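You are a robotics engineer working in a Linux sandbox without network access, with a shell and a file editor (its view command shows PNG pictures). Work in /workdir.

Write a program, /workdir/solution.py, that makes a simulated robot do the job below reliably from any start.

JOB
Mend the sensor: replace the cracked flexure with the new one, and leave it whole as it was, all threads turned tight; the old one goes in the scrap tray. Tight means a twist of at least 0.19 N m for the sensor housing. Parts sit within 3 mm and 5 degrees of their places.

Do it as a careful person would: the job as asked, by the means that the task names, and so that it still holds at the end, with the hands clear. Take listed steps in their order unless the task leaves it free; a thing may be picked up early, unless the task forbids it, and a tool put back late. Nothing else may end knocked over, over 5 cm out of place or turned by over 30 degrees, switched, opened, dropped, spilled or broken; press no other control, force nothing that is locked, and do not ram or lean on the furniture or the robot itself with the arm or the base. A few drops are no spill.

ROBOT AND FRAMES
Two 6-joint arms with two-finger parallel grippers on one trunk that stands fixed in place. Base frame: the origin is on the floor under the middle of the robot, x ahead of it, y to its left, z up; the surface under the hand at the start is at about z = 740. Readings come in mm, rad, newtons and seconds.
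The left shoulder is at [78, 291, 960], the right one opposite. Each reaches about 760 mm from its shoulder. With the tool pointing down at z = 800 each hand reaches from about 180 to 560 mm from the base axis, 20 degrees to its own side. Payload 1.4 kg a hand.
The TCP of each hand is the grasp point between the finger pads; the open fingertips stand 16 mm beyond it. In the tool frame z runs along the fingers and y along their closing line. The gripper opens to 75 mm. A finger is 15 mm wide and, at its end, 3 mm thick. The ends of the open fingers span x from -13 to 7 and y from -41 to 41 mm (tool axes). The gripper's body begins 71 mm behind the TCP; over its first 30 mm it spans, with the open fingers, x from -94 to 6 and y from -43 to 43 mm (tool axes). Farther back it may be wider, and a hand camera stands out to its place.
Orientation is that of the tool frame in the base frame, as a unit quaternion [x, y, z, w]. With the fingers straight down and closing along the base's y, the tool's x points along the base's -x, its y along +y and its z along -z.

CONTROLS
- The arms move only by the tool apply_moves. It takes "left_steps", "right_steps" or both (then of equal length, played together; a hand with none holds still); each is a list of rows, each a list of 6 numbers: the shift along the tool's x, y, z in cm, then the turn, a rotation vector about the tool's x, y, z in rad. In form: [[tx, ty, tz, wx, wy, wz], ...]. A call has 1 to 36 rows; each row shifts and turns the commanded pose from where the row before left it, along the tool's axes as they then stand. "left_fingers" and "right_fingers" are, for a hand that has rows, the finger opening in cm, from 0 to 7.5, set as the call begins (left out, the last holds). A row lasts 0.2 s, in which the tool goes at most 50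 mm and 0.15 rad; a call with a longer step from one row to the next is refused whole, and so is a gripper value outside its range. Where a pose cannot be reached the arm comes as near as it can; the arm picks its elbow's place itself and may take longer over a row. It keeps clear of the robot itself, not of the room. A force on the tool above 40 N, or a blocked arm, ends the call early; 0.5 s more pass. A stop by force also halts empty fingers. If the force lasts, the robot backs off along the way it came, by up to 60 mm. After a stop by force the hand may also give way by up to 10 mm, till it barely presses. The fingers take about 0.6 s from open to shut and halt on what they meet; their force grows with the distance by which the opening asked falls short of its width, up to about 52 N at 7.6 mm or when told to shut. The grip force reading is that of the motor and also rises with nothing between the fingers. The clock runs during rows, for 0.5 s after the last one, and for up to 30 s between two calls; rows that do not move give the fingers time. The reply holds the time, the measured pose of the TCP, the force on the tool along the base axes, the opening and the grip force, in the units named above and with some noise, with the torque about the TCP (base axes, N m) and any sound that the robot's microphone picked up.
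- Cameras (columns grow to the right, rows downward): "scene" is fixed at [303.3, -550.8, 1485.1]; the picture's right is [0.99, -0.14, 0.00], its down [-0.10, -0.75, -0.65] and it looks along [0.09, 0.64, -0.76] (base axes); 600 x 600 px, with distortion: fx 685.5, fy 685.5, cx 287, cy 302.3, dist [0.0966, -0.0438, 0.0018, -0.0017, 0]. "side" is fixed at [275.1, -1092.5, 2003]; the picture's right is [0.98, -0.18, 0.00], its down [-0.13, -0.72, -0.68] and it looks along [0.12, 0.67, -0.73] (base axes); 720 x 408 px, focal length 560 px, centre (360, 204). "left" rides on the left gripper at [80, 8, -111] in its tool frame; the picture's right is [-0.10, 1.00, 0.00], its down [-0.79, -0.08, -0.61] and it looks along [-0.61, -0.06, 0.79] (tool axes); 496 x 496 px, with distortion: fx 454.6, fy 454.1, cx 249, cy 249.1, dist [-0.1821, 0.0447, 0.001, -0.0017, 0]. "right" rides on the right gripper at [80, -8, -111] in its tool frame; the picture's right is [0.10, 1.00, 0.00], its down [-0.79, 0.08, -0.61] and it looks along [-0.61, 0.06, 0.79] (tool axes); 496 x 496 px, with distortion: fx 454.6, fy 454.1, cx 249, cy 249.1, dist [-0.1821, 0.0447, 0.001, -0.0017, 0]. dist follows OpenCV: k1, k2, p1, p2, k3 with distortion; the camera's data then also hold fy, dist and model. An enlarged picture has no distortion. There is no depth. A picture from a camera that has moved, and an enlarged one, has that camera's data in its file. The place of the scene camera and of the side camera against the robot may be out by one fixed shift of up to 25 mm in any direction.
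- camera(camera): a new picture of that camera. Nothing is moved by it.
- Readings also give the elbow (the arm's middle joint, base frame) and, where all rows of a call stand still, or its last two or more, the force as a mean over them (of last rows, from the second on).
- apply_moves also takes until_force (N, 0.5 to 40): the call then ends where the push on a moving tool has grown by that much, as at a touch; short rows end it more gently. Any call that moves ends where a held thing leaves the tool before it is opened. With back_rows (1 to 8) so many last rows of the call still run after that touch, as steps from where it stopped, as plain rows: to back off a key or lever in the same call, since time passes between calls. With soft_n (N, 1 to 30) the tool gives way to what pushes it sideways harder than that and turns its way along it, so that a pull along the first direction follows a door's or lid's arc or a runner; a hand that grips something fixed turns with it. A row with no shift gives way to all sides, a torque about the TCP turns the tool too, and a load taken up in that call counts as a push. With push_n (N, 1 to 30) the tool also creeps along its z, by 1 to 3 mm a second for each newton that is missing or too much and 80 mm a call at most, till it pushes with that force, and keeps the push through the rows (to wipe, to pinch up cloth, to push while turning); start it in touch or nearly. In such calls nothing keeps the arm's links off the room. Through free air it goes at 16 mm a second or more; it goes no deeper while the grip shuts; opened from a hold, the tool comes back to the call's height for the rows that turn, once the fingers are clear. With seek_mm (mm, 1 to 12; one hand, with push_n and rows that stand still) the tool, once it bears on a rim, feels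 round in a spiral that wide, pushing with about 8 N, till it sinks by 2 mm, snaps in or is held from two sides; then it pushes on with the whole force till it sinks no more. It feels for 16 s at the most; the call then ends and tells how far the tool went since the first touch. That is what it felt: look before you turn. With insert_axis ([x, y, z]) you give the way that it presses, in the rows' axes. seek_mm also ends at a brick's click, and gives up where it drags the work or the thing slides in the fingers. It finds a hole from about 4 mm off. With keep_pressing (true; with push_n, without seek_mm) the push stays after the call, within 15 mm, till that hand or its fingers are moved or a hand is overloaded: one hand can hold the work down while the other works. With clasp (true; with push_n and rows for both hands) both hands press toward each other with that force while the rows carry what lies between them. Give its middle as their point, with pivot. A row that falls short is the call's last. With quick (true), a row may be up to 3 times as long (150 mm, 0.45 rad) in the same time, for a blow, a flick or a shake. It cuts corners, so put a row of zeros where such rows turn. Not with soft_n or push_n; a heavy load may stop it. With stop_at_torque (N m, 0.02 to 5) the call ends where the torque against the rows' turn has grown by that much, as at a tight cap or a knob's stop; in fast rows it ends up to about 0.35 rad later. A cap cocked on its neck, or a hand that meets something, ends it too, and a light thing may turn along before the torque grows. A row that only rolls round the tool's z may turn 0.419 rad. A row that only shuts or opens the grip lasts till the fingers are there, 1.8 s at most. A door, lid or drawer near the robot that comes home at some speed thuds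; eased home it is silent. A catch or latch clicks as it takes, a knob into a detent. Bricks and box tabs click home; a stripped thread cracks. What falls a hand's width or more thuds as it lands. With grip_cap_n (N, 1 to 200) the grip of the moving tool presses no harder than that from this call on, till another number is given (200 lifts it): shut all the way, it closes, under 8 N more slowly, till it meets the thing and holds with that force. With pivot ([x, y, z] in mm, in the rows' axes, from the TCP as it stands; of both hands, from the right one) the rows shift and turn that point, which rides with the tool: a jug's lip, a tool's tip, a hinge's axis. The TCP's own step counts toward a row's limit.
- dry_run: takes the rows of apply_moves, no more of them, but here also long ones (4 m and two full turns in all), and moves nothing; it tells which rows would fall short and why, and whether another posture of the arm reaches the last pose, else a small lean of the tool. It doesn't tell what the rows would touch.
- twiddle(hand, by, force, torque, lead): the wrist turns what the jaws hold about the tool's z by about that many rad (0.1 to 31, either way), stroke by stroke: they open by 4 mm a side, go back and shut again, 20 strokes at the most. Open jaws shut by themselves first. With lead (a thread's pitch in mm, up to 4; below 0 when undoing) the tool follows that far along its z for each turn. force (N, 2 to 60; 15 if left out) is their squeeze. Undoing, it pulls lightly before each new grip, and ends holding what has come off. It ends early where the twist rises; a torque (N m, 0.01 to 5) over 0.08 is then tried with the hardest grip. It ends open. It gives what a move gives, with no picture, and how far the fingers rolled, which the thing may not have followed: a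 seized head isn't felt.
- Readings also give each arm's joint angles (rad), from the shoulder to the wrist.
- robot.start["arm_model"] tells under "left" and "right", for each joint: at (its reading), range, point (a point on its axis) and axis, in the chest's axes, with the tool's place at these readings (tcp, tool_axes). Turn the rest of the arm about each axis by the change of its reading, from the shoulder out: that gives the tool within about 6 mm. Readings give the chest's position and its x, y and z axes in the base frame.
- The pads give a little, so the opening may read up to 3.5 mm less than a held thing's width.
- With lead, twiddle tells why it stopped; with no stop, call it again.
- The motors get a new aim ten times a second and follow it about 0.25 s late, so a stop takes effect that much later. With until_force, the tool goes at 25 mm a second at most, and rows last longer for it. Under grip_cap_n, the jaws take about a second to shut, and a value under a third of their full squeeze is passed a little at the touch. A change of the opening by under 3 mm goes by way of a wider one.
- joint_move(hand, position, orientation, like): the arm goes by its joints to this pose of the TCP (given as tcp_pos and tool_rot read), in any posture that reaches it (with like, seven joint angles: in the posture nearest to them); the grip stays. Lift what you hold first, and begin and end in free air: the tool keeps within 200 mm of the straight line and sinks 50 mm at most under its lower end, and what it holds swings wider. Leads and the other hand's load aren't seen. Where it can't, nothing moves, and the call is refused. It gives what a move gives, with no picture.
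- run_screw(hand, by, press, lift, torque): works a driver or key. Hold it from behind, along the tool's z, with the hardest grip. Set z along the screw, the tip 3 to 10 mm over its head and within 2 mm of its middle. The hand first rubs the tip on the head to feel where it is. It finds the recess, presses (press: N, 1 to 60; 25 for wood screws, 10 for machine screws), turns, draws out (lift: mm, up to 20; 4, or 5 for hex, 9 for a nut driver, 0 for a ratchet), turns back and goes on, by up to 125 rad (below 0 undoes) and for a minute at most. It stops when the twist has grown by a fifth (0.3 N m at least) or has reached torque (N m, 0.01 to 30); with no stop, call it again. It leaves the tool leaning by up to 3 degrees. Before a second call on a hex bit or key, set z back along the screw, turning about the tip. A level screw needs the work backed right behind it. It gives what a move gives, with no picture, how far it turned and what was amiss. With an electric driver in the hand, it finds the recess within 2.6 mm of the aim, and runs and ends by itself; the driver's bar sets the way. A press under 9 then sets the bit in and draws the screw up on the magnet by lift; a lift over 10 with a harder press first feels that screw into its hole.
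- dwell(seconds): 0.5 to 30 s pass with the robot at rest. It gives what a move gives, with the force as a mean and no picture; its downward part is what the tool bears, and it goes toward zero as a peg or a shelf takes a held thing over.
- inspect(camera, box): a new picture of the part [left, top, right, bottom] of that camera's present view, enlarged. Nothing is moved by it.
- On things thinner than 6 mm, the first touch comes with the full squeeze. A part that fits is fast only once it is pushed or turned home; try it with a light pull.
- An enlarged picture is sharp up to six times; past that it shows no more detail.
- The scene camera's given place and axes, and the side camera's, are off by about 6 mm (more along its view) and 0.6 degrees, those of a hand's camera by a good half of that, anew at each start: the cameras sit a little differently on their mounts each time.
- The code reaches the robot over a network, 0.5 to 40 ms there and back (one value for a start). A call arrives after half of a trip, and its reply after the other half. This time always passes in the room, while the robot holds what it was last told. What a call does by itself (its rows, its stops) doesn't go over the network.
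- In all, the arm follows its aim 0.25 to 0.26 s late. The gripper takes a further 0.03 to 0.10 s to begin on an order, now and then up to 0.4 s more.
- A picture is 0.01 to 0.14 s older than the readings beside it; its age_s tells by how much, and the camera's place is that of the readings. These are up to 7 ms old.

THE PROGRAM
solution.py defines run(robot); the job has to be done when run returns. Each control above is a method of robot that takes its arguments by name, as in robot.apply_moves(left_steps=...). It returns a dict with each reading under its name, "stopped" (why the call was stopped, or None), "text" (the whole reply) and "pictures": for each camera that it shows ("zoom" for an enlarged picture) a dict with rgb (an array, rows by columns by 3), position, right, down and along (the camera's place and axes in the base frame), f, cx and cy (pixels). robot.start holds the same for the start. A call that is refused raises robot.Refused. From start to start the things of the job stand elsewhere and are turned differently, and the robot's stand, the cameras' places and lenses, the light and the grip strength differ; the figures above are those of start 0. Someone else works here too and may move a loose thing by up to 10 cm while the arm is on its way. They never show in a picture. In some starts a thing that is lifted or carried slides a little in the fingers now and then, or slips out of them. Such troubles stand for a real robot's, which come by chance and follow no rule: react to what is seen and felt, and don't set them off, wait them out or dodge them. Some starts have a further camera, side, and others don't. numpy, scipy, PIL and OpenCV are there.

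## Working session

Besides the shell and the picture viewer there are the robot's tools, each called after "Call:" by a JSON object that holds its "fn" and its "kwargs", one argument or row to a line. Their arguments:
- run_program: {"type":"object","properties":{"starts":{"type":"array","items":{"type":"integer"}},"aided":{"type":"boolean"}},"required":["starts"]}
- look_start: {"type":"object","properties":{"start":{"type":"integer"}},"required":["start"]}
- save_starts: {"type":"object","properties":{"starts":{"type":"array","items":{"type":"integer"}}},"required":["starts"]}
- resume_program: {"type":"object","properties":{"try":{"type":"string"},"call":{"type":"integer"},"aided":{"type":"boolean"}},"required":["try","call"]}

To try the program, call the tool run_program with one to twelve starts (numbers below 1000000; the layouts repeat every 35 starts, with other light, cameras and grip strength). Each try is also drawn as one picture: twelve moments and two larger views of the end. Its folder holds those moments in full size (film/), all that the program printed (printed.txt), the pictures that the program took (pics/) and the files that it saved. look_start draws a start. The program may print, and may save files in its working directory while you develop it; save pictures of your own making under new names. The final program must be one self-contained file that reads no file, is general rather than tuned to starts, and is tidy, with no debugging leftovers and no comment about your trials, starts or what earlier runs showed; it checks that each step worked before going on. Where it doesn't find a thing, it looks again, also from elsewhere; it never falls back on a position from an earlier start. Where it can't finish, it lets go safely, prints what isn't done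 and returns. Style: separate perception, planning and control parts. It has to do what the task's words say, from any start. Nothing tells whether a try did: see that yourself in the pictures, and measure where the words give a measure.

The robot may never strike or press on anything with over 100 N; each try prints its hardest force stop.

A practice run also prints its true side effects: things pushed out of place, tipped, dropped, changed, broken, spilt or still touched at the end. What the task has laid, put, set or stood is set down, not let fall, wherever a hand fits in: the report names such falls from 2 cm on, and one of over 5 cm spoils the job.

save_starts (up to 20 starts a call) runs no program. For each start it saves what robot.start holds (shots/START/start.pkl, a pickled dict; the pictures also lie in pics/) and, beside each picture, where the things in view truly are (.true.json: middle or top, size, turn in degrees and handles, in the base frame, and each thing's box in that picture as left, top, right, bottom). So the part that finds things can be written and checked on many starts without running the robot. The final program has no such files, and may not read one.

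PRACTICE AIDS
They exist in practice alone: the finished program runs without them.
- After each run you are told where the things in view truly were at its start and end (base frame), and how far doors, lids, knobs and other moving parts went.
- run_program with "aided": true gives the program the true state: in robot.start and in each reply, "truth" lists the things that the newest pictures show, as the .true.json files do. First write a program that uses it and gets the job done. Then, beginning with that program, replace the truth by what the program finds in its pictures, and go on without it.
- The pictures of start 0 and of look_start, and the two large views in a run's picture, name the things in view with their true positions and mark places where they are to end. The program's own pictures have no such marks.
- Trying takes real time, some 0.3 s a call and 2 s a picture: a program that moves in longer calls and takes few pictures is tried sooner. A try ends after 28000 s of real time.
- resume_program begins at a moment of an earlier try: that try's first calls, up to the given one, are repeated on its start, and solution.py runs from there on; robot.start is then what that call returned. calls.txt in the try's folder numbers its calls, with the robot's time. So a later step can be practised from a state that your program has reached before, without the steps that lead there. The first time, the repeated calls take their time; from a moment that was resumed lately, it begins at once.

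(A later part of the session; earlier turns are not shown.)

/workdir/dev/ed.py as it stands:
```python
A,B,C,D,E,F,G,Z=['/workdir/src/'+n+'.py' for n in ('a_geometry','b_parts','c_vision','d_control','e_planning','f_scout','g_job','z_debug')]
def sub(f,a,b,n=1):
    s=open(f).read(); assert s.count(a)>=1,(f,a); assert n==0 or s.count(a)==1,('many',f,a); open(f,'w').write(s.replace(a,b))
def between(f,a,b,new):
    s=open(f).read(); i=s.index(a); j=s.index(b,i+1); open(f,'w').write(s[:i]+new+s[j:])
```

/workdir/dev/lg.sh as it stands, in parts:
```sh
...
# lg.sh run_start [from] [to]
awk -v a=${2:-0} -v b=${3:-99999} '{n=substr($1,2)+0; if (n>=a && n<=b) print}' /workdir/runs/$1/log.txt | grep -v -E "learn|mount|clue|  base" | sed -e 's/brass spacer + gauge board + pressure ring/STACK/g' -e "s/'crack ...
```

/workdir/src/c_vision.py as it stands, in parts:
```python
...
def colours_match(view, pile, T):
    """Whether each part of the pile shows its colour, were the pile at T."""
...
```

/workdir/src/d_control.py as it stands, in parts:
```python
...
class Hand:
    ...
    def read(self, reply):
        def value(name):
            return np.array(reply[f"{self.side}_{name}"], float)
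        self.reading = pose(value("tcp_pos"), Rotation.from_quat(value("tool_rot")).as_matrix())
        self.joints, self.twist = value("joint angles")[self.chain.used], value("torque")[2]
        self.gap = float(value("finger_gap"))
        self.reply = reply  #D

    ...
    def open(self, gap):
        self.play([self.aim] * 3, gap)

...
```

Call:
{"fn": "run_program", "kwargs": {
  "starts": [35,36,38,39,40,41,44,47,50,52,53,54],
  "aided": true
}}

```text
start 35: the program crashed; ended at 240 s after 137 calls; force stops 0; side effects: none; picture: runs/023_start35/film.png
truly, at the start (base frame, mm): new flexure middle [312.0, -195.0, 746.0], turned 34.0 degrees; stylus middle [375.0, 40.0, 821.0], turned -90.0 degrees; sensor housing middle [375.0, 40.0, 793.0], turned -90.0 degrees; scrap tray top [381.0, 227.0, 744.0], turned -113.0 degrees; green spares board middle [335.0, -125.0, 758.0], turned -90.0 degrees; scrap tray middle [381.0, 227.0, 752.0], turned -113.0 degrees; pattern projector middle [210.0, -275.0, 771.0], turned -90.0 degrees; diffuser ring middle [292.0, -282.0, 751.0], turned -90.0 degrees; ring light middle [380.0, -282.0, 752.0], turned -90.0 degrees; marker ball middle [200.0, -340.0, 761.0], turned -90.0 degrees; grey projector board middle [340.0, -320.0, 748.0], turned -90.0 degrees; camera middle [465.0, -282.0, 766.0], turned -90.0 degrees; knurled nut middle [255.0, -365.0, 754.0], turned -90.0 degrees; spacer middle [310.0, -365.0, 761.0], turned -90.0 degrees; lens cap middle [385.0, -362.0, 752.0], turned -90.0 degrees; long lens middle [465.0, -360.0, 774.0], turned -90.0 degrees
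truly, at the end (base frame, mm): new flexure middle [312.0, -195.0, 746.0], turned 34.0 degrees; brass spacer middle [375.0, 40.0, 789.0], turned -90.0 degrees; gauge board middle [375.0, 40.0, 800.0], turned -90.0 degrees; pressure ring middle [376.0, 40.0, 811.0], turned -90.0 degrees; stylus middle [379.0, -126.0, 791.0], turned -110.0 degrees; sensor housing middle [190.0, -9.0, 769.0], turned 92.0 degrees; cracked flexure middle [375.0, 40.0, 778.0], turned -90.0 degrees; scrap tray top [381.0, 227.0, 744.0], turned -113.0 degrees; pattern projector middle [210.0, -275.0, 771.0], turned -90.0 degrees; diffuser ring middle [292.0, -282.0, 751.0], turned -90.0 degrees; green spares board middle [335.0, -125.0, 758.0], turned -90.0 degrees; marker ball middle [200.0, -340.0, 761.0], turned -90.0 degrees; knurled nut middle [255.0, -365.0, 754.0], turned -90.0 degrees; ring light middle [380.0, -282.0, 752.0], turned -90.0 degrees; grey projector board middle [340.0, -320.0, 748.0], turned -90.0 degrees; spacer middle [310.0, -365.0, 761.0], turned -90.0 degrees
Trying again: injected drop.
Traceback (most recent call last):
  File "solution.py", line 2123, in run
    job.work()
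    ~~~~~~~~^^
  File "solution.py", line 2098, in work
    if not self.step():
           ~~~~~~~~~^^
  File "solution.py", line 2031, in step
    self.search()
    ~~~~~~~~~~~^^
  File "solution.py", line 1674, in search
    self.look_at(np.r_[max(place[0], 230), place[1], TABLE], distance, swing)
    ~~~~~~~~~~~~^^^^^^^^^^^^^^^^^^^^^^^^^^^^^^^^^^^^^^^^^^^^^^^^^^^^^^^^^^^^^
  File "solution.py", line 1592, in look_at
    return self.look_from(hand, target, distance, swing, pitch)
           ~~~~~~~~~~~~~~^^^^^^^^^^^^^^^^^^^^^^^^^^^^^^^^^^^^^^
  File "solution.py", line 1584, in look_from
    self.gather(hand, view)
    ~~~~~~~~~~~^^^^^^^^^^^^
  File "solution.py", line 1614, in gather
    fits = [*self.at_hints(view, thing), find_pile(view.without([tower, *self.hulls()]), thing, middle, 260)]
                                         ~~~~~~~~~^^^^^^^^^^^^^^^^^^^^^^^^^^^^^^^^^^^^^^^^^^^^^^^^^^^^^^^^^^
  File "solution.py", line 871, in find_pile
    for fit in itertools.chain(*tries):
               ~~~~~~~~~~~~~~~^^^^^^^^
  File "solution.py", line 844, in find_standing
    for turn in turns * colours_match(view, pile, T):
                ~~~~~~^~~~~~~~~~~~~~~~~~~~~~~~~~~~~~
TypeError: can't multiply sequence by non-int of type 'numpy.bool'

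start 36: the program crashed; ended at 227 s after 121 calls; force stops 0; side effects: none; picture: runs/023_start36/film.png
truly, at the start (base frame, mm): new flexure middle [222.0, -186.0, 752.0], turned -80.0 degrees; stylus middle [375.0, -10.0, 821.0], turned -90.0 degrees; sensor housing middle [375.0, -10.0, 793.0], turned -90.0 degrees; scrap tray top [429.0, 149.0, 744.0], turned -119.0 degrees; green spares board middle [289.0, -198.0, 758.0], turned -89.0 degrees; pattern projector middle [210.0, -325.0, 771.0], turned -90.0 degrees; diffuser ring middle [292.0, -332.0, 751.0], turned -90.0 degrees; scrap tray middle [429.0, 149.0, 752.0], turned -119.0 degrees; ring light middle [380.0, -332.0, 752.0], turned -90.0 degrees; camera middle [465.0, -332.0, 766.0], turned -90.0 degrees; grey projector board middle [340.0, -370.0, 748.0], turned -90.0 degrees; marker ball middle [200.0, -390.0, 761.0], turned -90.0 degrees; spacer middle [310.0, -415.0, 761.0], turned -90.0 degrees; knurled nut middle [255.0, -415.0, 754.0], turned -90.0 degrees; lens cap middle [385.0, -412.0, 752.0], turned -90.0 degrees; long lens middle [465.0, -410.0, 774.0], turned -90.0 degrees
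truly, at the end (base frame, mm): new flexure middle [222.0, -186.0, 752.0], turned -80.0 degrees; brass spacer middle [375.0, -10.0, 789.0], turned -89.0 degrees; gauge board middle [375.0, -10.0, 800.0], turned -89.0 degrees; pressure ring middle [375.0, -10.0, 811.0], turned -89.0 degrees; stylus middle [333.0, -198.0, 791.0], turned -89.0 degrees; sensor housing middle [273.0, 118.0, 769.0], turned 38.0 degrees; cracked flexure middle [375.0, -10.0, 778.0], turned -89.0 degrees; scrap tray top [429.0, 149.0, 744.0], turned -119.0 degrees; green spares board middle [289.0, -198.0, 758.0], turned -89.0 degrees; scrap tray middle [429.0, 149.0, 752.0], turned -119.0 degrees; pattern projector middle [210.0, -325.0, 771.0], turned -90.0 degrees; diffuser ring middle [292.0, -332.0, 751.0], turned -90.0 degrees; ring light middle [380.0, -332.0, 752.0], turned -90.0 degrees; marker ball middle [200.0, -390.0, 761.0], turned -90.0 degrees; grey projector board middle [340.0, -370.0, 748.0], turned -90.0 degrees; camera middle [465.0, -332.0, 766.0], turned -90.0 degrees
Trying again: the right hand was stopped: stopped in row 14 (right hand): the held thing left the tool; the commanded pose is now the measured one.
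Traceback (most recent call last):
  File "solution.py", line 2123, in run
    job.work()
    ~~~~~~~~^^
  File "solution.py", line 2098, in work
    if not self.step():
           ~~~~~~~~~^^
  File "solution.py", line 2031, in step
    self.search()
    ~~~~~~~~~~~^^
  File "solution.py", line 1674, in search
    self.look_at(np.r_[max(place[0], 230), place[1], TABLE], distance, swing)
    ~~~~~~~~~~~~^^^^^^^^^^^^^^^^^^^^^^^^^^^^^^^^^^^^^^^^^^^^^^^^^^^^^^^^^^^^^
  File "solution.py", line 1592, in look_at
    return self.look_from(hand, target, distance, swing, pitch)
           ~~~~~~~~~~~~~~^^^^^^^^^^^^^^^^^^^^^^^^^^^^^^^^^^^^^^
  File "solution.py", line 1584, in look_from
    self.gather(hand, view)
    ~~~~~~~~~~~^^^^^^^^^^^^
  File "solution.py", line 1614, in gather
    fits = [*self.at_hints(view, thing), find_pile(view.without([tower, *self.hulls()]), thing, middle, 260)]
                                         ~~~~~~~~~^^^^^^^^^^^^^^^^^^^^^^^^^^^^^^^^^^^^^^^^^^^^^^^^^^^^^^^^^^
  File "solution.py", line 871, in find_pile
    for fit in itertools.chain(*tries):
               ~~~~~~~~~~~~~~~^^^^^^^^
  File "solution.py", line 844, in find_standing
    for turn in turns * colours_match(view, pile, T):
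                ~~~~~~^~~~~~~~~~~~~~~~~~~~~~~~~~~~~~
TypeError: can't multiply sequence by non-int of type 'numpy.bool'

start 38: the program ran to its end; ended at 640 s after 368 calls; force stops 0; side effects: none; picture: runs/023_start38/film.png
truly, at the start (base frame, mm): new flexure middle [254.0, 36.0, 746.0], turned 126.0 degrees; stylus middle [375.0, 40.0, 821.0], turned -90.0 degrees; sensor housing middle [375.0, 40.0, 793.0], turned -90.0 degrees; scrap tray top [434.0, 246.0, 744.0], turned -82.0 degrees; green spares board middle [335.0, -125.0, 758.0], turned -90.0 degrees; scrap tray middle [434.0, 246.0, 752.0], turned -82.0 degrees; pattern projector middle [210.0, -275.0, 771.0], turned -90.0 degrees; diffuser ring middle [292.0, -282.0, 751.0], turned -90.0 degrees; ring light middle [380.0, -282.0, 752.0], turned -90.0 degrees; marker ball middle [200.0, -340.0, 761.0], turned -90.0 degrees; grey projector board middle [340.0, -320.0, 748.0], turned -90.0 degrees; camera middle [465.0, -282.0, 766.0], turned -90.0 degrees
truly, at the end (base frame, mm): new flexure middle [375.0, 40.0, 778.0], turned 90.0 degrees; brass spacer middle [375.0, 40.0, 789.0], turned 90.0 degrees; gauge board middle [354.0, 295.0, 745.0], turned 40.0 degrees; pressure ring middle [366.0, 386.0, 745.0], turned 13.0 degrees; stylus middle [380.0, -126.0, 791.0], turned -110.0 degrees; sensor housing middle [309.0, 160.0, 769.0], turned 26.0 degrees; cracked flexure middle [444.0, 246.0, 750.0], turned -64.0 degrees; scrap tray top [440.0, 248.0, 744.0], turned -84.0 degrees; diffuser ring middle [292.0, -282.0, 751.0], turned -90.0 degrees; ring light middle [380.0, -282.0, 752.0], turned -90.0 degrees; pattern projector middle [210.0, -275.0, 771.0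], turned -90.0 degrees; grey projector board middle [340.0, -320.0, 748.0], turned -90.0 degrees; marker ball middle [200.0, -340.0, 761.0], turned -90.0 degrees; scrap tray middle [440.0, 248.0, 752.0], turned -84.0 degrees; green spares board middle [335.0, -125.0, 758.0], turned -90.0 degrees
Trying again: injected drop.
Trying again: the gauge board is not where it was.
Trying again: the gauge board is not where it was.
Trying again: the gauge board is not where it was.
Trying again: the gauge board is not where it was.
Trying again: the gauge board is not where it was.
Trying again: the gauge board is not where it was.
Trying again: the gauge board is not where it was.
Trying again: the gauge board is not where it was.
Trying again: the fingers met something on the way to the gauge board.
Trying again: the gauge board is not where it was.
Trying again: the gauge board is not where it was.
Trying again: the gauge board is not where it was.
Trying again: the gauge board is not where it was.
Trying again: the gauge board is not where it was.
Given up: the gauge board is not where it was. Not done: the gauge board is not fitted; the pressure ring is not fitted; the housing is not fitted; the stylus is not fitted; the housing is not tight.

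start 39: the program crashed; ended at 231 s after 122 calls; force stops 0; side effects: none; picture: runs/023_start39/film.png
truly, at the start (base frame, mm): new flexure middle [284.0, 106.0, 746.0], turned -111.0 degrees; stylus middle [425.0, 140.0, 821.0], turned -90.0 degrees; sensor housing middle [425.0, 140.0, 793.0], turned -90.0 degrees; scrap tray top [418.0, 351.0, 744.0], turned -96.0 degrees; spacer middle [360.0, -265.0, 761.0], turned -90.0 degrees; lens cap middle [435.0, -262.0, 752.0], turned -90.0 degrees; grey projector board middle [390.0, -220.0, 748.0], turned -90.0 degrees; long lens middle [515.0, -260.0, 774.0], turned -90.0 degrees; knurled nut middle [305.0, -265.0, 754.0], turned -90.0 degrees; ring light middle [430.0, -182.0, 752.0], turned -90.0 degrees; diffuser ring middle [342.0, -182.0, 751.0], turned -90.0 degrees; marker ball middle [250.0, -240.0, 761.0], turned -90.0 degrees; camera middle [515.0, -182.0, 766.0], turned -90.0 degrees; camera head base middle [375.0, -470.0, 772.0], turned -90.0 degrees; pattern projector middle [260.0, -175.0, 771.0], turned -90.0 degrees; face plate middle [520.0, -470.0, 760.0], turned -90.0 degrees
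truly, at the end (base frame, mm): new flexure middle [284.0, 106.0, 746.0], turned -111.0 degrees; brass spacer middle [425.0, 140.0, 789.0], turned -90.0 degrees; gauge board middle [424.0, 140.0, 800.0], turned -90.0 degrees; pressure ring middle [424.0, 140.0, 811.0], turned -90.0 degrees; stylus middle [431.0, -24.0, 791.0], turned -60.0 degrees; sensor housing middle [304.0, 192.0, 769.0], turned 70.0 degrees; cracked flexure middle [425.0, 140.0, 778.0], turned -90.0 degrees; scrap tray top [418.0, 351.0, 744.0], turned -96.0 degrees; green spares board middle [385.0, -25.0, 758.0], turned -90.0 degrees; scrap tray middle [418.0, 351.0, 752.0], turned -96.0 degrees; spacer middle [360.0, -265.0, 761.0], turned -90.0 degrees; knurled nut middle [305.0, -265.0, 754.0], turned -90.0 degrees; marker ball middle [250.0, -240.0, 761.0], turned -90.0 degrees; pattern projector middle [260.0, -175.0, 771.0], turned -90.0 degrees; lens cap middle [435.0, -262.0, 752.0], turned -90.0 degrees; diffuser ring middle [342.0, -182.0, 751.0], turned -90.0 degrees
Trying again: injected drop.
Traceback (most recent call last):
  File "solution.py", line 2123, in run
    job.work()
    ~~~~~~~~^^
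  File "solution.py", line 2098, in work
    if not self.step():
           ~~~~~~~~~^^
  File "solution.py", line 2031, in step
    self.search()
    ~~~~~~~~~~~^^
  File "solution.py", line 1674, in search
    self.look_at(np.r_[max(place[0], 230), place[1], TABLE], distance, swing)
    ~~~~~~~~~~~~^^^^^^^^^^^^^^^^^^^^^^^^^^^^^^^^^^^^^^^^^^^^^^^^^^^^^^^^^^^^^
  File "solution.py", line 1592, in look_at
    return self.look_from(hand, target, distance, swing, pitch)
           ~~~~~~~~~~~~~~^^^^^^^^^^^^^^^^^^^^^^^^^^^^^^^^^^^^^^
  File "solution.py", line 1584, in look_from
    self.gather(hand, view)
    ~~~~~~~~~~~^^^^^^^^^^^^
  File "solution.py", line 1614, in gather
    fits = [*self.at_hints(view, thing), find_pile(view.without([tower, *self.hulls()]), thing, middle, 260)]
                                         ~~~~~~~~~^^^^^^^^^^^^^^^^^^^^^^^^^^^^^^^^^^^^^^^^^^^^^^^^^^^^^^^^^^
  File "solution.py", line 871, in find_pile
    for fit in itertools.chain(*tries):
               ~~~~~~~~~~~~~~~^^^^^^^^
  File "solution.py", line 844, in find_standing
    for turn in turns * colours_match(view, pile, T):
                ~~~~~~^~~~~~~~~~~~~~~~~~~~~~~~~~~~~~
TypeError: can't multiply sequence by non-int of type 'numpy.bool'

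start 40: the program crashed; ended at 212 s after 113 calls; force stops 0; side effects: none; picture: runs/023_start40/film.png
truly, at the start (base frame, mm): new flexure middle [322.0, 188.0, 746.0], turned 129.0 degrees; stylus middle [375.0, 40.0, 821.0], turned -90.0 degrees; sensor housing middle [375.0, 40.0, 793.0], turned -90.0 degrees; scrap tray top [441.0, 195.0, 744.0], turned -82.0 degrees; green spares board middle [335.0, -125.0, 758.0], turned -90.0 degrees; scrap tray middle [441.0, 195.0, 752.0], turned -82.0 degrees; pattern projector middle [210.0, -275.0, 771.0], turned -90.0 degrees; diffuser ring middle [292.0, -282.0, 751.0], turned -90.0 degrees; ring light middle [380.0, -282.0, 752.0], turned -90.0 degrees; marker ball middle [200.0, -340.0, 761.0], turned -90.0 degrees; grey projector board middle [340.0, -320.0, 748.0], turned -90.0 degrees; camera middle [465.0, -282.0, 766.0], turned -90.0 degrees; spacer middle [310.0, -365.0, 761.0], turned -90.0 degrees; knurled nut middle [255.0, -365.0, 754.0], turned -90.0 degrees; force sensor leaflet middle [653.0, 146.0, 873.0], turned -97.0 degrees
truly, at the end (base frame, mm): new flexure middle [322.0, 188.0, 746.0], turned 129.0 degrees; brass spacer middle [375.0, 40.0, 789.0], turned -90.0 degrees; gauge board middle [375.0, 40.0, 800.0], turned -90.0 degrees; pressure ring middle [375.0, 40.0, 811.0], turned -90.0 degrees; stylus middle [379.0, -125.0, 791.0], turned -110.0 degrees; sensor housing middle [262.0, -35.0, 769.0], turned -117.0 degrees; cracked flexure middle [375.0, 40.0, 778.0], turned -90.0 degrees; scrap tray top [441.0, 195.0, 744.0], turned -82.0 degrees; scrap tray middle [441.0, 195.0, 752.0], turned -82.0 degrees; green spares board middle [335.0, -125.0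, 758.0], turned -90.0 degrees; spacer middle [310.0, -365.0, 761.0], turned -90.0 degrees; diffuser ring middle [292.0, -282.0, 751.0], turned -90.0 degrees; ring light middle [380.0, -282.0, 752.0], turned -90.0 degrees; pattern projector middle [210.0, -275.0, 771.0], turned -90.0 degrees; knurled nut middle [255.0, -365.0, 754.0], turned -90.0 degrees; lens cap middle [385.0, -362.0, 752.0], turned -90.0 degrees
Trying again: injected drop.
Traceback (most recent call last):
  File "solution.py", line 2123, in run
    job.work()
    ~~~~~~~~^^
  File "solution.py", line 2098, in work
    if not self.step():
           ~~~~~~~~~^^
  File "solution.py", line 2031, in step
    self.search()
    ~~~~~~~~~~~^^
  File "solution.py", line 1674, in search
    self.look_at(np.r_[max(place[0], 230), place[1], TABLE], distance, swing)
    ~~~~~~~~~~~~^^^^^^^^^^^^^^^^^^^^^^^^^^^^^^^^^^^^^^^^^^^^^^^^^^^^^^^^^^^^^
  File "solution.py", line 1592, in look_at
    return self.look_from(hand, target, distance, swing, pitch)
           ~~~~~~~~~~~~~~^^^^^^^^^^^^^^^^^^^^^^^^^^^^^^^^^^^^^^
  File "solution.py", line 1584, in look_from
    self.gather(hand, view)
    ~~~~~~~~~~~^^^^^^^^^^^^
  File "solution.py", line 1614, in gather
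    fits = [*self.at_hints(view, thing), find_pile(view.without([tower, *self.hulls()]), thing, middle, 260)]
                                         ~~~~~~~~~^^^^^^^^^^^^^^^^^^^^^^^^^^^^^^^^^^^^^^^^^^^^^^^^^^^^^^^^^^
  File "solution.py", line 871, in find_pile
    for fit in itertools.chain(*tries):
               ~~~~~~~~~~~~~~~^^^^^^^^
  File "solution.py", line 844, in find_standing
    for turn in turns * colours_match(view, pile, T):
                ~~~~~~^~~~~~~~~~~~~~~~~~~~~~~~~~~~~~
TypeError: can't multiply sequence by non-int of type 'numpy.bool'

start 41: the program ran to its end; ended at 483 s after 313 calls; force stops 0; side effects: none; picture: runs/023_start41/film.png
truly, at the start (base frame, mm): new flexure middle [283.0, -84.0, 746.0], turned 104.0 degrees; stylus middle [425.0, -10.0, 821.0], turned -90.0 degrees; sensor housing middle [425.0, -10.0, 793.0], turned -90.0 degrees; scrap tray top [486.0, 167.0, 744.0], turned -114.0 degrees; green spares board middle [385.0, -175.0, 758.0], turned -90.0 degrees; pattern projector middle [260.0, -325.0, 771.0], turned -90.0 degrees; scrap tray middle [486.0, 167.0, 752.0], turned -114.0 degrees; diffuser ring middle [342.0, -332.0, 751.0], turned -90.0 degrees; marker ball middle [250.0, -390.0, 761.0], turned -90.0 degrees; ring light middle [430.0, -332.0, 752.0], turned -90.0 degrees; grey projector board middle [390.0, -370.0, 748.0], turned -90.0 degrees; knurled nut middle [305.0, -415.0, 754.0], turned -90.0 degrees; spacer middle [360.0, -415.0, 761.0], turned -90.0 degrees; camera middle [515.0, -332.0, 766.0], turned -90.0 degrees; lens cap middle [435.0, -412.0, 752.0], turned -90.0 degrees
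truly, at the end (base frame, mm): new flexure middle [283.0, -84.0, 746.0], turned 104.0 degrees; pressure ring middle [336.0, 132.0, 745.0], turned -86.0 degrees; stylus middle [427.0, -177.0, 791.0], turned -90.0 degrees; sensor housing middle [302.0, 9.0, 769.0], turned 32.0 degrees; cracked flexure middle [425.0, -10.0, 778.0], turned -89.0 degrees; scrap tray top [486.0, 167.0, 744.0], turned -114.0 degrees; pattern projector middle [260.0, -325.0, 771.0], turned -90.0 degrees; diffuser ring middle [342.0, -332.0, 751.0], turned -90.0 degrees; marker ball middle [250.0, -390.0, 761.0], turned -90.0 degrees; spacer middle [360.0, -415.0, 761.0], turned -90.0 degrees; knurled nut middle [305.0, -415.0, 754.0], turned -90.0 degrees; ring light middle [430.0, -332.0, 752.0], turned -90.0 degrees; grey projector board middle [390.0, -370.0, 748.0], turned -90.0 degrees; green spares board middle [383.0, -177.0, 758.0], turned -90.0 degrees; lens cap middle [435.0, -412.0, 752.0], turned -90.0 degrees; camera middle [515.0, -332.0, 766.0], turned -90.0 degrees
Trying again: injected drop.
Trying again: the brass spacer + gauge board + pressure ring is not seen where it was put.
Trying again: the gauge board does not go down into its place.
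Trying again: the gauge board does not go down into its place.
Trying again: the gauge board does not go down into its place.
Trying again: the gauge board does not go down into its place.
Trying again: the gauge board does not go down into its place.
Trying again: the gauge board does not go down into its place.
Trying again: the gauge board does not go down into its place.
Trying again: the gauge board does not go down into its place.
Trying again: the gauge board does not go down into its place.
Trying again: the gauge board does not go down into its place.
Trying again: the gauge board does not go down into its place.
Trying again: the gauge board does not go down into its place.
Trying again: the gauge board does not go down into its place.
Given up: the gauge board does not go down into its place. Not done: the cracked flexure is still in the sensor.

start 44: the program crashed; ended at 414 s after 257 calls; force stops 0; side effects: none; picture: runs/023_start44/film.png
truly, at the start (base frame, mm): new flexure middle [462.0, 20.0, 746.0], turned 109.0 degrees; stylus middle [375.0, 90.0, 821.0], turned -90.0 degrees; sensor housing middle [375.0, 90.0, 793.0], turned -90.0 degrees; scrap tray top [376.0, 309.0, 744.0], turned -83.0 degrees; long lens middle [465.0, -310.0, 774.0], turned -90.0 degrees; lens cap middle [385.0, -312.0, 752.0], turned -90.0 degrees; ring light middle [380.0, -232.0, 752.0], turned -90.0 degrees; spacer middle [310.0, -315.0, 761.0], turned -90.0 degrees; grey projector board middle [340.0, -270.0, 748.0], turned -90.0 degrees; camera middle [465.0, -232.0, 766.0], turned -90.0 degrees; diffuser ring middle [292.0, -232.0, 751.0], turned -90.0 degrees; knurled nut middle [255.0, -315.0, 754.0], turned -90.0 degrees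; face plate middle [470.0, -520.0, 760.0], turned -90.0 degrees; camera head base middle [325.0, -520.0, 772.0], turned -90.0 degrees; face plate rest middle [470.0, -520.0, 748.0], turned -90.0 degrees; green spares board middle [335.0, -75.0, 758.0], turned -90.0 degrees
truly, at the end (base frame, mm): new flexure middle [375.0, 91.0, 778.0], turned 90.0 degrees; brass spacer middle [375.0, 90.0, 789.0], turned -90.0 degrees; gauge board middle [375.0, 90.0, 800.0], turned -90.0 degrees; pressure ring middle [375.0, 90.0, 811.0], turned -90.0 degrees; stylus middle [380.0, -74.0, 791.0], turned -79.0 degrees; sensor housing middle [194.0, 140.0, 769.0], turned 124.0 degrees; cracked flexure middle [379.0, 310.0, 750.0], turned -93.0 degrees; scrap tray top [376.0, 309.0, 744.0], turned -83.0 degrees; scrap tray middle [376.0, 309.0, 752.0], turned -83.0 degrees; green spares board middle [335.0, -75.0, 758.0], turned -90.0 degrees; spacer middle [310.0, -315.0, 761.0], turned -90.0 degrees; knurled nut middle [255.0, -315.0, 754.0], turned -90.0 degrees; lens cap middle [385.0, -312.0, 752.0], turned -90.0 degrees; long lens middle [465.0, -310.0, 774.0], turned -90.0 degrees; diffuser ring middle [292.0, -232.0, 751.0], turned -90.0 degrees; grey projector board middle [340.0, -270.0, 748.0], turned -90.0 degrees
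Trying again: injected drop.
Trying again: injected drop.
Traceback (most recent call last):
  File "solution.py", line 2123, in run
    job.work()
    ~~~~~~~~^^
  File "solution.py", line 2098, in work
    if not self.step():
           ~~~~~~~~~^^
  File "solution.py", line 2031, in step
    self.search()
    ~~~~~~~~~~~^^
  File "solution.py", line 1674, in search
    self.look_at(np.r_[max(place[0], 230), place[1], TABLE], distance, swing)
    ~~~~~~~~~~~~^^^^^^^^^^^^^^^^^^^^^^^^^^^^^^^^^^^^^^^^^^^^^^^^^^^^^^^^^^^^^
  File "solution.py", line 1592, in look_at
    return self.look_from(hand, target, distance, swing, pitch)
           ~~~~~~~~~~~~~~^^^^^^^^^^^^^^^^^^^^^^^^^^^^^^^^^^^^^^
  File "solution.py", line 1584, in look_from
    self.gather(hand, view)
    ~~~~~~~~~~~^^^^^^^^^^^^
  File "solution.py", line 1614, in gather
    fits = [*self.at_hints(view, thing), find_pile(view.without([tower, *self.hulls()]), thing, middle, 260)]
                                         ~~~~~~~~~^^^^^^^^^^^^^^^^^^^^^^^^^^^^^^^^^^^^^^^^^^^^^^^^^^^^^^^^^^
  File "solution.py", line 871, in find_pile
    for fit in itertools.chain(*tries):
               ~~~~~~~~~~~~~~~^^^^^^^^
  File "solution.py", line 844, in find_standing
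    for turn in turns * colours_match(view, pile, T):
                ~~~~~~^~~~~~~~~~~~~~~~~~~~~~~~~~~~~~
TypeError: can't multiply sequence by non-int of type 'numpy.bool'

start 47: the program ran to its end; ended at 852 s after 551 calls; force stops 0; side effects: none; picture: runs/023_start47/film.png
truly, at the start (base frame, mm): new flexure middle [385.0, -99.0, 746.0], turned 54.0 degrees; stylus middle [475.0, -10.0, 821.0], turned -90.0 degrees; sensor housing middle [475.0, -10.0, 793.0], turned -90.0 degrees; scrap tray top [481.0, 206.0, 744.0], turned -100.0 degrees; green spares board middle [435.0, -175.0, 758.0], turned -90.0 degrees; pattern projector middle [310.0, -325.0, 771.0], turned -90.0 degrees; scrap tray middle [481.0, 206.0, 752.0], turned -100.0 degrees; diffuser ring middle [392.0, -332.0, 751.0], turned -90.0 degrees; ring light middle [480.0, -332.0, 752.0], turned -90.0 degrees; grey projector board middle [440.0, -370.0, 748.0], turned -90.0 degrees; spacer middle [410.0, -415.0, 761.0], turned -90.0 degrees
truly, at the end (base frame, mm): new flexure middle [475.0, -10.0, 778.0], turned 91.0 degrees; stylus middle [464.0, -96.0, 753.0], turned -171.0 degrees; sensor housing middle [475.0, -10.0, 793.0], turned -43.0 degrees; cracked flexure middle [483.0, 211.0, 750.0], turned -88.0 degrees; scrap tray top [483.0, 214.0, 744.0], turned -100.0 degrees; pattern projector middle [310.0, -325.0, 771.0], turned -90.0 degrees; diffuser ring middle [392.0, -332.0, 751.0], turned -90.0 degrees; spacer middle [410.0, -415.0, 761.0], turned -90.0 degrees; grey projector board middle [440.0, -370.0, 748.0], turned -90.0 degrees; ring light middle [480.0, -332.0, 752.0], turned -90.0 degrees; green spares board middle [435.0, -175.0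, 758.0], turned -90.0 degrees; lens cap middle [485.0, -412.0, 752.0], turned -90.0 degrees; scrap tray middle [483.0, 214.0, 752.0], turned -100.0 degrees; camera middle [565.0, -332.0, 766.0], turned -90.0 degrees
Trying again: injected drop.
Trying again: the cracked flexure does not come free.
Trying again: injected drop.
Trying again: no hand can take the stylus.
Trying again: no hand can take the stylus.
Trying again: no hand can take the stylus.
Trying again: the stylus is not where it was.
Trying again: no hand can take the stylus.
Trying again: no hand can take the stylus.
Trying again: no hand can take the stylus.
Trying again: no hand can take the stylus.
Trying again: no hand can take the stylus.
Trying again: no hand can take the stylus.
Trying again: no hand can take the stylus.
Trying again: no hand can take the stylus.
Given up: no hand can take the stylus. Not done: the stylus is not fitted.

start 50: the program ran to its end; ended at 354 s after 242 calls; force stops 0; side effects: none; picture: runs/023_start50/film.png
truly, at the start (base frame, mm): new flexure middle [222.0, -146.0, 752.0], turned 166.0 degrees; stylus middle [375.0, -10.0, 821.0], turned -90.0 degrees; sensor housing middle [375.0, -10.0, 793.0], turned -90.0 degrees; scrap tray top [392.0, 191.0, 744.0], turned -116.0 degrees; green spares board middle [252.0, -181.0, 758.0], turned -76.0 degrees; scrap tray middle [392.0, 191.0, 752.0], turned -116.0 degrees; pattern projector middle [210.0, -325.0, 771.0], turned -90.0 degrees; diffuser ring middle [292.0, -332.0, 751.0], turned -90.0 degrees; ring light middle [380.0, -332.0, 752.0], turned -90.0 degrees; grey projector board middle [340.0, -370.0, 748.0], turned -90.0 degrees; camera middle [465.0, -332.0, 766.0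], turned -90.0 degrees; marker ball middle [200.0, -390.0, 761.0], turned -90.0 degrees; spacer middle [310.0, -415.0, 761.0], turned -90.0 degrees; knurled nut middle [255.0, -415.0, 754.0], turned -90.0 degrees; lens cap middle [385.0, -412.0, 752.0], turned -90.0 degrees; long lens middle [465.0, -410.0, 774.0], turned -90.0 degrees
truly, at the end (base frame, mm): new flexure middle [222.0, -146.0, 752.0], turned 166.0 degrees; gauge board middle [375.0, -10.0, 800.0], turned -90.0 degrees; stylus middle [488.0, 92.0, 786.0], turned 36.0 degrees; sensor housing middle [375.0, -10.0, 793.0], turned -90.0 degrees; cracked flexure middle [375.0, -10.0, 778.0], turned -90.0 degrees; scrap tray top [394.0, 192.0, 744.0], turned -116.0 degrees; ring light middle [380.0, -332.0, 752.0], turned -90.0 degrees; diffuser ring middle [292.0, -332.0, 751.0], turned -90.0 degrees; pattern projector middle [210.0, -325.0, 771.0], turned -90.0 degrees; spacer middle [310.0, -415.0, 761.0], turned -90.0 degrees; camera middle [465.0, -332.0, 766.0], turned -90.0 degrees; scrap tray middle [394.0, 192.0, 752.0], turned -116.0 degrees; grey projector board middle [340.0, -370.0, 748.0], turned -90.0 degrees; long lens middle [465.0, -410.0, 774.0], turned -90.0 degrees; lens cap middle [385.0, -412.0, 752.0], turned -90.0 degrees; knurled nut middle [255.0, -415.0, 754.0], turned -90.0 degrees
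Trying again: injected drop.
Trying again: the spares is not where it was.
Trying again: the spares is not where it was.
Trying again: the spares is not where it was.
Trying again: the spares is not where it was.
Trying again: the spares is not where it was.
Trying again: the spares is not where it was.
Trying again: the spares is not where it was.
Trying again: the spares is not where it was.
Trying again: the spares is not where it was.
Trying again: the spares is not where it was.
Trying again: the spares is not where it was.
Trying again: the spares is not where it was.
Trying again: the spares is not where it was.
Trying again: the spares is not where it was.
Given up: the spares is not where it was. Not done: the cracked flexure is still in the sensor.

start 52: the program crashed; ended at 391 s after 239 calls; force stops 0; side effects: none; picture: runs/023_start52/film.png
truly, at the start (base frame, mm): new flexure middle [433.0, -156.0, 751.0], turned -18.0 degrees; stylus middle [475.0, -10.0, 821.0], turned -90.0 degrees; sensor housing middle [475.0, -10.0, 793.0], turned -90.0 degrees; scrap tray top [516.0, 206.0, 744.0], turned -95.0 degrees; green spares board middle [406.0, -209.0, 758.0], turned -90.0 degrees; pattern projector middle [310.0, -325.0, 771.0], turned -90.0 degrees; diffuser ring middle [392.0, -332.0, 751.0], turned -90.0 degrees; marker ball middle [300.0, -390.0, 761.0], turned -90.0 degrees; scrap tray middle [516.0, 206.0, 752.0], turned -95.0 degrees; ring light middle [480.0, -332.0, 752.0], turned -90.0 degrees; knurled nut middle [355.0, -415.0, 754.0], turned -90.0 degrees; grey projector board middle [440.0, -370.0, 748.0], turned -90.0 degrees; spacer middle [410.0, -415.0, 761.0], turned -90.0 degrees; camera middle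 [565.0, -332.0, 766.0], turned -90.0 degrees; lens cap middle [485.0, -412.0, 752.0], turned -90.0 degrees; long lens middle [565.0, -410.0, 774.0], turned -90.0 degrees
truly, at the end (base frame, mm): new flexure middle [475.0, -10.0, 778.0], turned 90.0 degrees; brass spacer middle [475.0, -10.0, 789.0], turned -90.0 degrees; gauge board middle [475.0, -10.0, 800.0], turned -90.0 degrees; pressure ring middle [475.0, -10.0, 811.0], turned -90.0 degrees; stylus middle [430.0, -102.0, 749.0], turned -76.0 degrees; sensor housing middle [377.0, 11.0, 769.0], turned -62.0 degrees; cracked flexure middle [519.0, 210.0, 750.0], turned -86.0 degrees; scrap tray top [517.0, 213.0, 744.0], turned -95.0 degrees; scrap tray middle [517.0, 213.0, 752.0], turned -95.0 degrees; green spares board middle [406.0, -209.0, 758.0], turned -90.0 degrees; pattern projector middle [310.0, -325.0, 771.0], turned -90.0 degrees; marker ball middle [300.0, -390.0, 761.0], turned -90.0 degrees; diffuser ring middle [392.0, -332.0, 751.0], turned -90.0 degrees; knurled nut middle [355.0, -415.0, 754.0], turned -90.0 degrees; spacer middle [410.0, -415.0, 761.0], turned -90.0 degrees; grey projector board middle [440.0, -370.0, 748.0], turned -90.0 degrees
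Trying again: injected drop.
Trying again: injected drop.
Traceback (most recent call last):
  File "solution.py", line 2123, in run
    job.work()
    ~~~~~~~~^^
  File "solution.py", line 2098, in work
    if not self.step():
           ~~~~~~~~~^^
  File "solution.py", line 2031, in step
    self.search()
    ~~~~~~~~~~~^^
  File "solution.py", line 1674, in search
    self.look_at(np.r_[max(place[0], 230), place[1], TABLE], distance, swing)
    ~~~~~~~~~~~~^^^^^^^^^^^^^^^^^^^^^^^^^^^^^^^^^^^^^^^^^^^^^^^^^^^^^^^^^^^^^
  File "solution.py", line 1592, in look_at
    return self.look_from(hand, target, distance, swing, pitch)
           ~~~~~~~~~~~~~~^^^^^^^^^^^^^^^^^^^^^^^^^^^^^^^^^^^^^^
  File "solution.py", line 1584, in look_from
    self.gather(hand, view)
    ~~~~~~~~~~~^^^^^^^^^^^^
  File "solution.py", line 1614, in gather
    fits = [*self.at_hints(view, thing), find_pile(view.without([tower, *self.hulls()]), thing, middle, 260)]
                                         ~~~~~~~~~^^^^^^^^^^^^^^^^^^^^^^^^^^^^^^^^^^^^^^^^^^^^^^^^^^^^^^^^^^
  File "solution.py", line 871, in find_pile
    for fit in itertools.chain(*tries):
               ~~~~~~~~~~~~~~~^^^^^^^^
  File "solution.py", line 844, in find_standing
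    for turn in turns * colours_match(view, pile, T):
                ~~~~~~^~~~~~~~~~~~~~~~~~~~~~~~~~~~~~
TypeError: can't multiply sequence by non-int of type 'numpy.bool'

start 53: the program ran to its end; ended at 786 s after 473 calls; force stops 0; side effects: none; picture: runs/023_start53/film.png
truly, at the start (base frame, mm): new flexure middle [243.0, -64.0, 746.0], turned -78.0 degrees; stylus middle [375.0, -10.0, 821.0], turned -90.0 degrees; sensor housing middle [375.0, -10.0, 793.0], turned -90.0 degrees; scrap tray top [416.0, 175.0, 744.0], turned -99.0 degrees; green spares board middle [335.0, -175.0, 758.0], turned -90.0 degrees; scrap tray middle [416.0, 175.0, 752.0], turned -99.0 degrees; pattern projector middle [210.0, -325.0, 771.0], turned -90.0 degrees; diffuser ring middle [292.0, -332.0, 751.0], turned -90.0 degrees; ring light middle [380.0, -332.0, 752.0], turned -90.0 degrees; camera middle [465.0, -332.0, 766.0], turned -90.0 degrees; grey projector board middle [340.0, -370.0, 748.0], turned -90.0 degrees; spacer middle [310.0, -415.0, 761.0], turned -90.0 degrees; lens cap middle [385.0, -412.0, 752.0], turned -90.0 degrees; force sensor leaflet middle [638.0, 70.0, 873.0], turned -92.0 degrees
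truly, at the end (base frame, mm): new flexure middle [243.0, -64.0, 746.0], turned -78.0 degrees; brass spacer middle [457.0, -30.0, 745.0], turned -85.0 degrees; gauge board middle [478.0, -103.0, 745.0], turned -101.0 degrees; pressure ring middle [492.0, -192.0, 745.0], turned -57.0 degrees; stylus middle [273.0, -262.0, 749.0], turned 45.0 degrees; sensor housing middle [252.0, 32.0, 769.0], turned -22.0 degrees; cracked flexure middle [285.0, 142.0, 746.0], turned -51.0 degrees; scrap tray top [416.0, 175.0, 744.0], turned -99.0 degrees; diffuser ring middle [292.0, -332.0, 751.0], turned -90.0 degrees; ring light middle [380.0, -332.0, 752.0], turned -90.0 degrees; pattern projector middle [210.0, -325.0, 771.0], turned -90.0 degrees; spacer middle [310.0, -415.0, 761.0], turned -90.0 degrees; grey projector board middle [340.0, -370.0, 748.0], turned -90.0 degrees; camera middle [465.0, -332.0, 766.0], turned -90.0 degrees; lens cap middle [385.0, -412.0, 752.0], turned -90.0 degrees; green spares board middle [335.0, -175.0, 758.0], turned -90.0 degrees
Trying again: the spares is not where it was.
Trying again: injected drop.
Trying again: injected drop.
Trying again: not found: brass spacer.
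Trying again: the fingers shut to 43 mm, not on the cracked flexure.
Trying again: the fingers shut to 43 mm, not on the cracked flexure.
Trying again: the fingers shut to 43 mm, not on the cracked flexure.
Trying again: the fingers shut to 43 mm, not on the cracked flexure.
Trying again: the fingers shut to 43 mm, not on the cracked flexure.
Trying again: the fingers shut to 43 mm, not on the cracked flexure.
Trying again: the fingers shut to 43 mm, not on the cracked flexure.
Trying again: the fingers shut to 43 mm, not on the cracked flexure.
Trying again: the fingers shut to 43 mm, not on the cracked flexure.
Trying again: the fingers shut to 43 mm, not on the cracked flexure.
Trying again: the fingers shut to 43 mm, not on the cracked flexure.
Given up: the fingers shut to 43 mm, not on the cracked flexure. Not done: the cracked flexure is still in the sensor.

start 54: the program ran to its end; ended at 819 s after 500 calls; force stops 0; side effects: none; picture: runs/023_start54/film.png
truly, at the start (base frame, mm): new flexure middle [202.0, -129.0, 746.0], turned -53.0 degrees; stylus middle [375.0, 90.0, 821.0], turned -90.0 degrees; sensor housing middle [375.0, 90.0, 793.0], turned -90.0 degrees; scrap tray top [449.0, 272.0, 744.0], turned -127.0 degrees; long lens middle [465.0, -310.0, 774.0], turned -90.0 degrees; lens cap middle [385.0, -312.0, 752.0], turned -90.0 degrees; ring light middle [380.0, -232.0, 752.0], turned -90.0 degrees; spacer middle [310.0, -315.0, 761.0], turned -90.0 degrees; camera middle [465.0, -232.0, 766.0], turned -90.0 degrees; grey projector board middle [340.0, -270.0, 748.0], turned -90.0 degrees; diffuser ring middle [292.0, -232.0, 751.0], turned -90.0 degrees; knurled nut middle [255.0, -315.0, 754.0], turned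 -90.0 degrees; marker ball middle [200.0, -290.0, 761.0], turned -90.0 degrees; pattern projector middle [210.0, -225.0, 771.0], turned -90.0 degrees; face plate middle [470.0, -520.0, 760.0], turned -90.0 degrees; face plate rest middle [470.0, -520.0, 748.0], turned -90.0 degrees
truly, at the end (base frame, mm): new flexure middle [375.0, 90.0, 778.0], turned -90.0 degrees; stylus middle [375.0, 90.0, 821.0], turned -17.0 degrees; sensor housing middle [375.0, 90.0, 793.0], turned 78.0 degrees; cracked flexure middle [457.0, 273.0, 750.0], turned -57.0 degrees; scrap tray top [456.0, 272.0, 744.0], turned -127.0 degrees; spacer middle [310.0, -315.0, 761.0], turned -90.0 degrees; long lens middle [465.0, -310.0, 774.0], turned -90.0 degrees; lens cap middle [385.0, -312.0, 752.0], turned -90.0 degrees; knurled nut middle [255.0, -315.0, 754.0], turned -90.0 degrees; ring light middle [380.0, -232.0, 752.0], turned -90.0 degrees; diffuser ring middle [292.0, -232.0, 751.0], turned -90.0 degrees; grey projector board middle [340.0, -270.0, 748.0], turned -90.0 degrees; marker ball middle [200.0, -290.0, 761.0], turned -90.0 degrees; pattern projector middle [210.0, -225.0, 771.0], turned -90.0 degrees; camera middle [465.0, -232.0, 766.0], turned -90.0 degrees; scrap tray middle [456.0, 272.0, 752.0], turned -127.0 degrees
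Trying again: injected drop.
Trying again: the brass spacer is not where it was.
Trying again: the new flexure lies otherwise than was thought.
Trying again: the fingers met something on the way to the gauge board.
Trying again: injected drop.
The sensor is mended and the cracked flexure lies in the scrap tray.
```

```bash
cd /workdir && python - <<'E'
exec(open('/workdir/dev/ed.py').read())
sub(C,'''            for turn in turns * colours_match(view, pile, T):
''','''            for turn in turns if colours_match(view, pile, T) else ():
''')
E
sed -i 's/grep -v -E "learn|mount|clue|  base"/grep -v -E "learn|mount|clue|  base|head pan|viewpoint|SNAP"/; s/ -e "s\/.cracked flexure., .brass/ -e "s\/ [0-9]*s [0-9]*\\]\/]\/" -e "s\/cracked flexure\/OLD\/g; s\/new flexure\/NEW\/g; s\/brass spacer\/S\/g; s\/gauge board\/G\/g; s\/pressure ring\/C\/g; s\/  *\/ \/g" -e "s\/'"'"'cracked flexure'"'"', '"'"'brass/' dev/lg.sh; cat dev/lg.sh; W=170 dev/lg.sh 023_start50 0 75 | grep -v hold; echo; W=170 dev/lg.sh 023_start53 20 62 | grep -v hold
```

```text
#!/bin/bash
# lg.sh run_start [from] [to]
awk -v a=${2:-0} -v b=${3:-99999} '{n=substr($1,2)+0; if (n>=a && n<=b) print}' /workdir/runs/$1/log.txt | grep -v -E "learn|mount|clue|  base|head pan|viewpoint|SNAP" | sed -e 's/brass spacer + gauge board + pressure ring/STACK/g' -e "s/ [0-9]*s [0-9]*\]/]/" -e "s/cracked flexure/OLD/g; s/new flexure/NEW/g; s/brass spacer/S/g; s/gauge board/G/g; s/pressure ring/C/g; s/  */ /g" -e "s/'cracked flexure', 'brass spacer', 'gauge board', 'pressure ring'/OLD+3/" | cut -c1-${W:-210}
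[0] find base left ((0.9507246376811594), 328, ([385.61, -36.69, 745.84]))
[0] find base right ((0.8500986193293886), 431, ([375.06, -12.46, 732.62]))
[0] === STEP ['OLD', 'S', 'G', 'C', 'housing', 'stylus'] [('NEW', None)] [None, None]
[14] site tray 0.96 135 [-12.43 7.74 2.31 1.08 0.77 -0.58]
[17] board 0.80 [ 255.69 -199.1 740. ] socket 0.82 225 [ 255.91 -196.4 743.05]
[23] observe NEW 0.94 236 [-4.79 2.37 4.71 0.68 1.22 -1.56] TRUTH [222.0, -146.0, 752.0] yaw 166.0 tilt 0 mine [ 221.3 -161.9 755.4] yaw 76 lean 0.9
[23] === STEP ['OLD', 'S', 'G', 'C', 'housing', 'stylus'] [('NEW', ([ 221.2, -162. , 749.4]))] [None, None]
[23] hems in 1.55 3.16
[23] grasp stylus 2.41 left 20.05
[31] at grasp [ 0.57 0. -0.47 -0.41 0.23 -0.25]
[34] === STEP ['OLD', 'S', 'G', 'C', 'housing'] [('NEW', ([ 221.2, -162. , 749.4]))] ['stylus', None]
[34] site stylus 1.56 ('spares', ([ 299.42, -185.14, 749.13]), (5.759586531581288))
[35] INJECT stylus [344.73 -80.27 901.62]
[36] TEXT heard: thud
[38] !!! TROUBLE injected drop
[43] === STEP ['OLD', 'S', 'G', 'C', 'housing'] [('NEW', ([ 221.2, -162. , 749.4])), ('stylus', None)] [None, None]
[49] observe stylus 0.60 96 [ 0.33 2.21 1.44 -0.07 0.08 -0.14] TRUTH [317.0, -92.0, 749.0] yaw -54.0 tilt 84 mine [ 321.3 -105.8 749.8] yaw 41 lean 82.9
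[49] === STEP ['OLD', 'S', 'G', 'C', 'housing'] [('NEW', ([ 221.2, -162. , 749.4])), ('stylus', ([355.8, -76.3, 744.2]))] [None, None]
[49] grasp stylus 6.45 right -54.24
[63] observe stylus 0.80 113 [-1.78 -2.91 0.54 0.11 -0.14 -0.1 ] TRUTH [317.0, -92.0, 749.0] yaw -54.0 tilt 84 mine [ 319.4 -108.7 750.2] yaw 40 lean 83.1
[65] observe stylus 0.84 114 [-0.57 -0.59 0.12 0.06 -0.07 0.17] TRUTH [317.0, -92.0, 749.0] yaw -54.0 tilt 84 mine [ 318.9 -109.4 750.3] yaw 41 lean 83.2
[67] observe stylus 0.85 110 [ 0.96 0.71 -0.57 0.29 -0.34 0.1 ] TRUTH [317.0, -92.0, 749.0] yaw -54.0 tilt 84 mine [ 319.9 -108.8 749.4] yaw 41 lean 83.6
[68] at grasp [ 0.52 0.64 0.12 0.17 -0.27 0.07]
[71] === STEP ['OLD', 'S', 'G', 'C', 'housing'] [('NEW', ([ 221.2, -162. , 749.4]))] [None, 'stylus']
[71] site stylus 1.31 ('spares', ([ 299.42, -185.14, 749.13]), (4.71238898038469))
[74] site spares 0.00 117 [ 0.09 -2.08 -1.41 -0.07 -0.53 -0.48]
[74] !!! TROUBLE the spares is not where it was

[20] board 0.89 [ 341.22 -179.8 740. ] socket 0.91 244 [ 342.02 -180.83 740.7 ]
[20] === STEP ['OLD', 'S', 'G', 'C', 'housing', 'stylus'] [('NEW', ([247.1, -69.6, 740.1]))] [None, None]
[20] hems in 0.82 0.82
[20] grasp stylus 0.85 right 11.46
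[27] at grasp [-0.38 0.68 0.89 0.02 0.29 0.04]
[30] === STEP ['OLD', 'S', 'G', 'C', 'housing'] [('NEW', ([247.1, -69.6, 740.1]))] [None, 'stylus']
[30] site stylus 0.00 ('spares', ([ 386.84, -180.04, 746.91]), (0.0))
[33] site spares 0.84 200 [ 1.84 0.37 -0.89 -0.65 0.37 0.19]
[35] site spares 0.00 180 [-0.19 -0.59 0.12 -0.76 0.29 0.05]
[35] !!! TROUBLE the spares is not where it was
[38] === STEP ['OLD', 'S', 'G', 'C', 'housing'] [('NEW', ([247.1, -69.6, 740.1]))] [None, 'stylus']
[44] board 0.67 [ 343.3 -181.31 740. ] socket 0.89 174 [ 343.97 -179.67 738.24]
[44] === STEP ['OLD', 'S', 'G', 'C', 'housing'] [('NEW', ([247.1, -69.6, 740.1]))] [None, 'stylus']
[44] site stylus 0.01 ('spares', ([ 388.54, -178.93, 744.76]), (4.71238898038469))
[45] INJECT stylus [ 342.32 -259.05 877.02]
[48] !!! TROUBLE injected drop
[53] === STEP ['OLD', 'S', 'G', 'C', 'housing'] [('NEW', ([247.1, -69.6, 740.1])), ('stylus', None)] [None, None]
```

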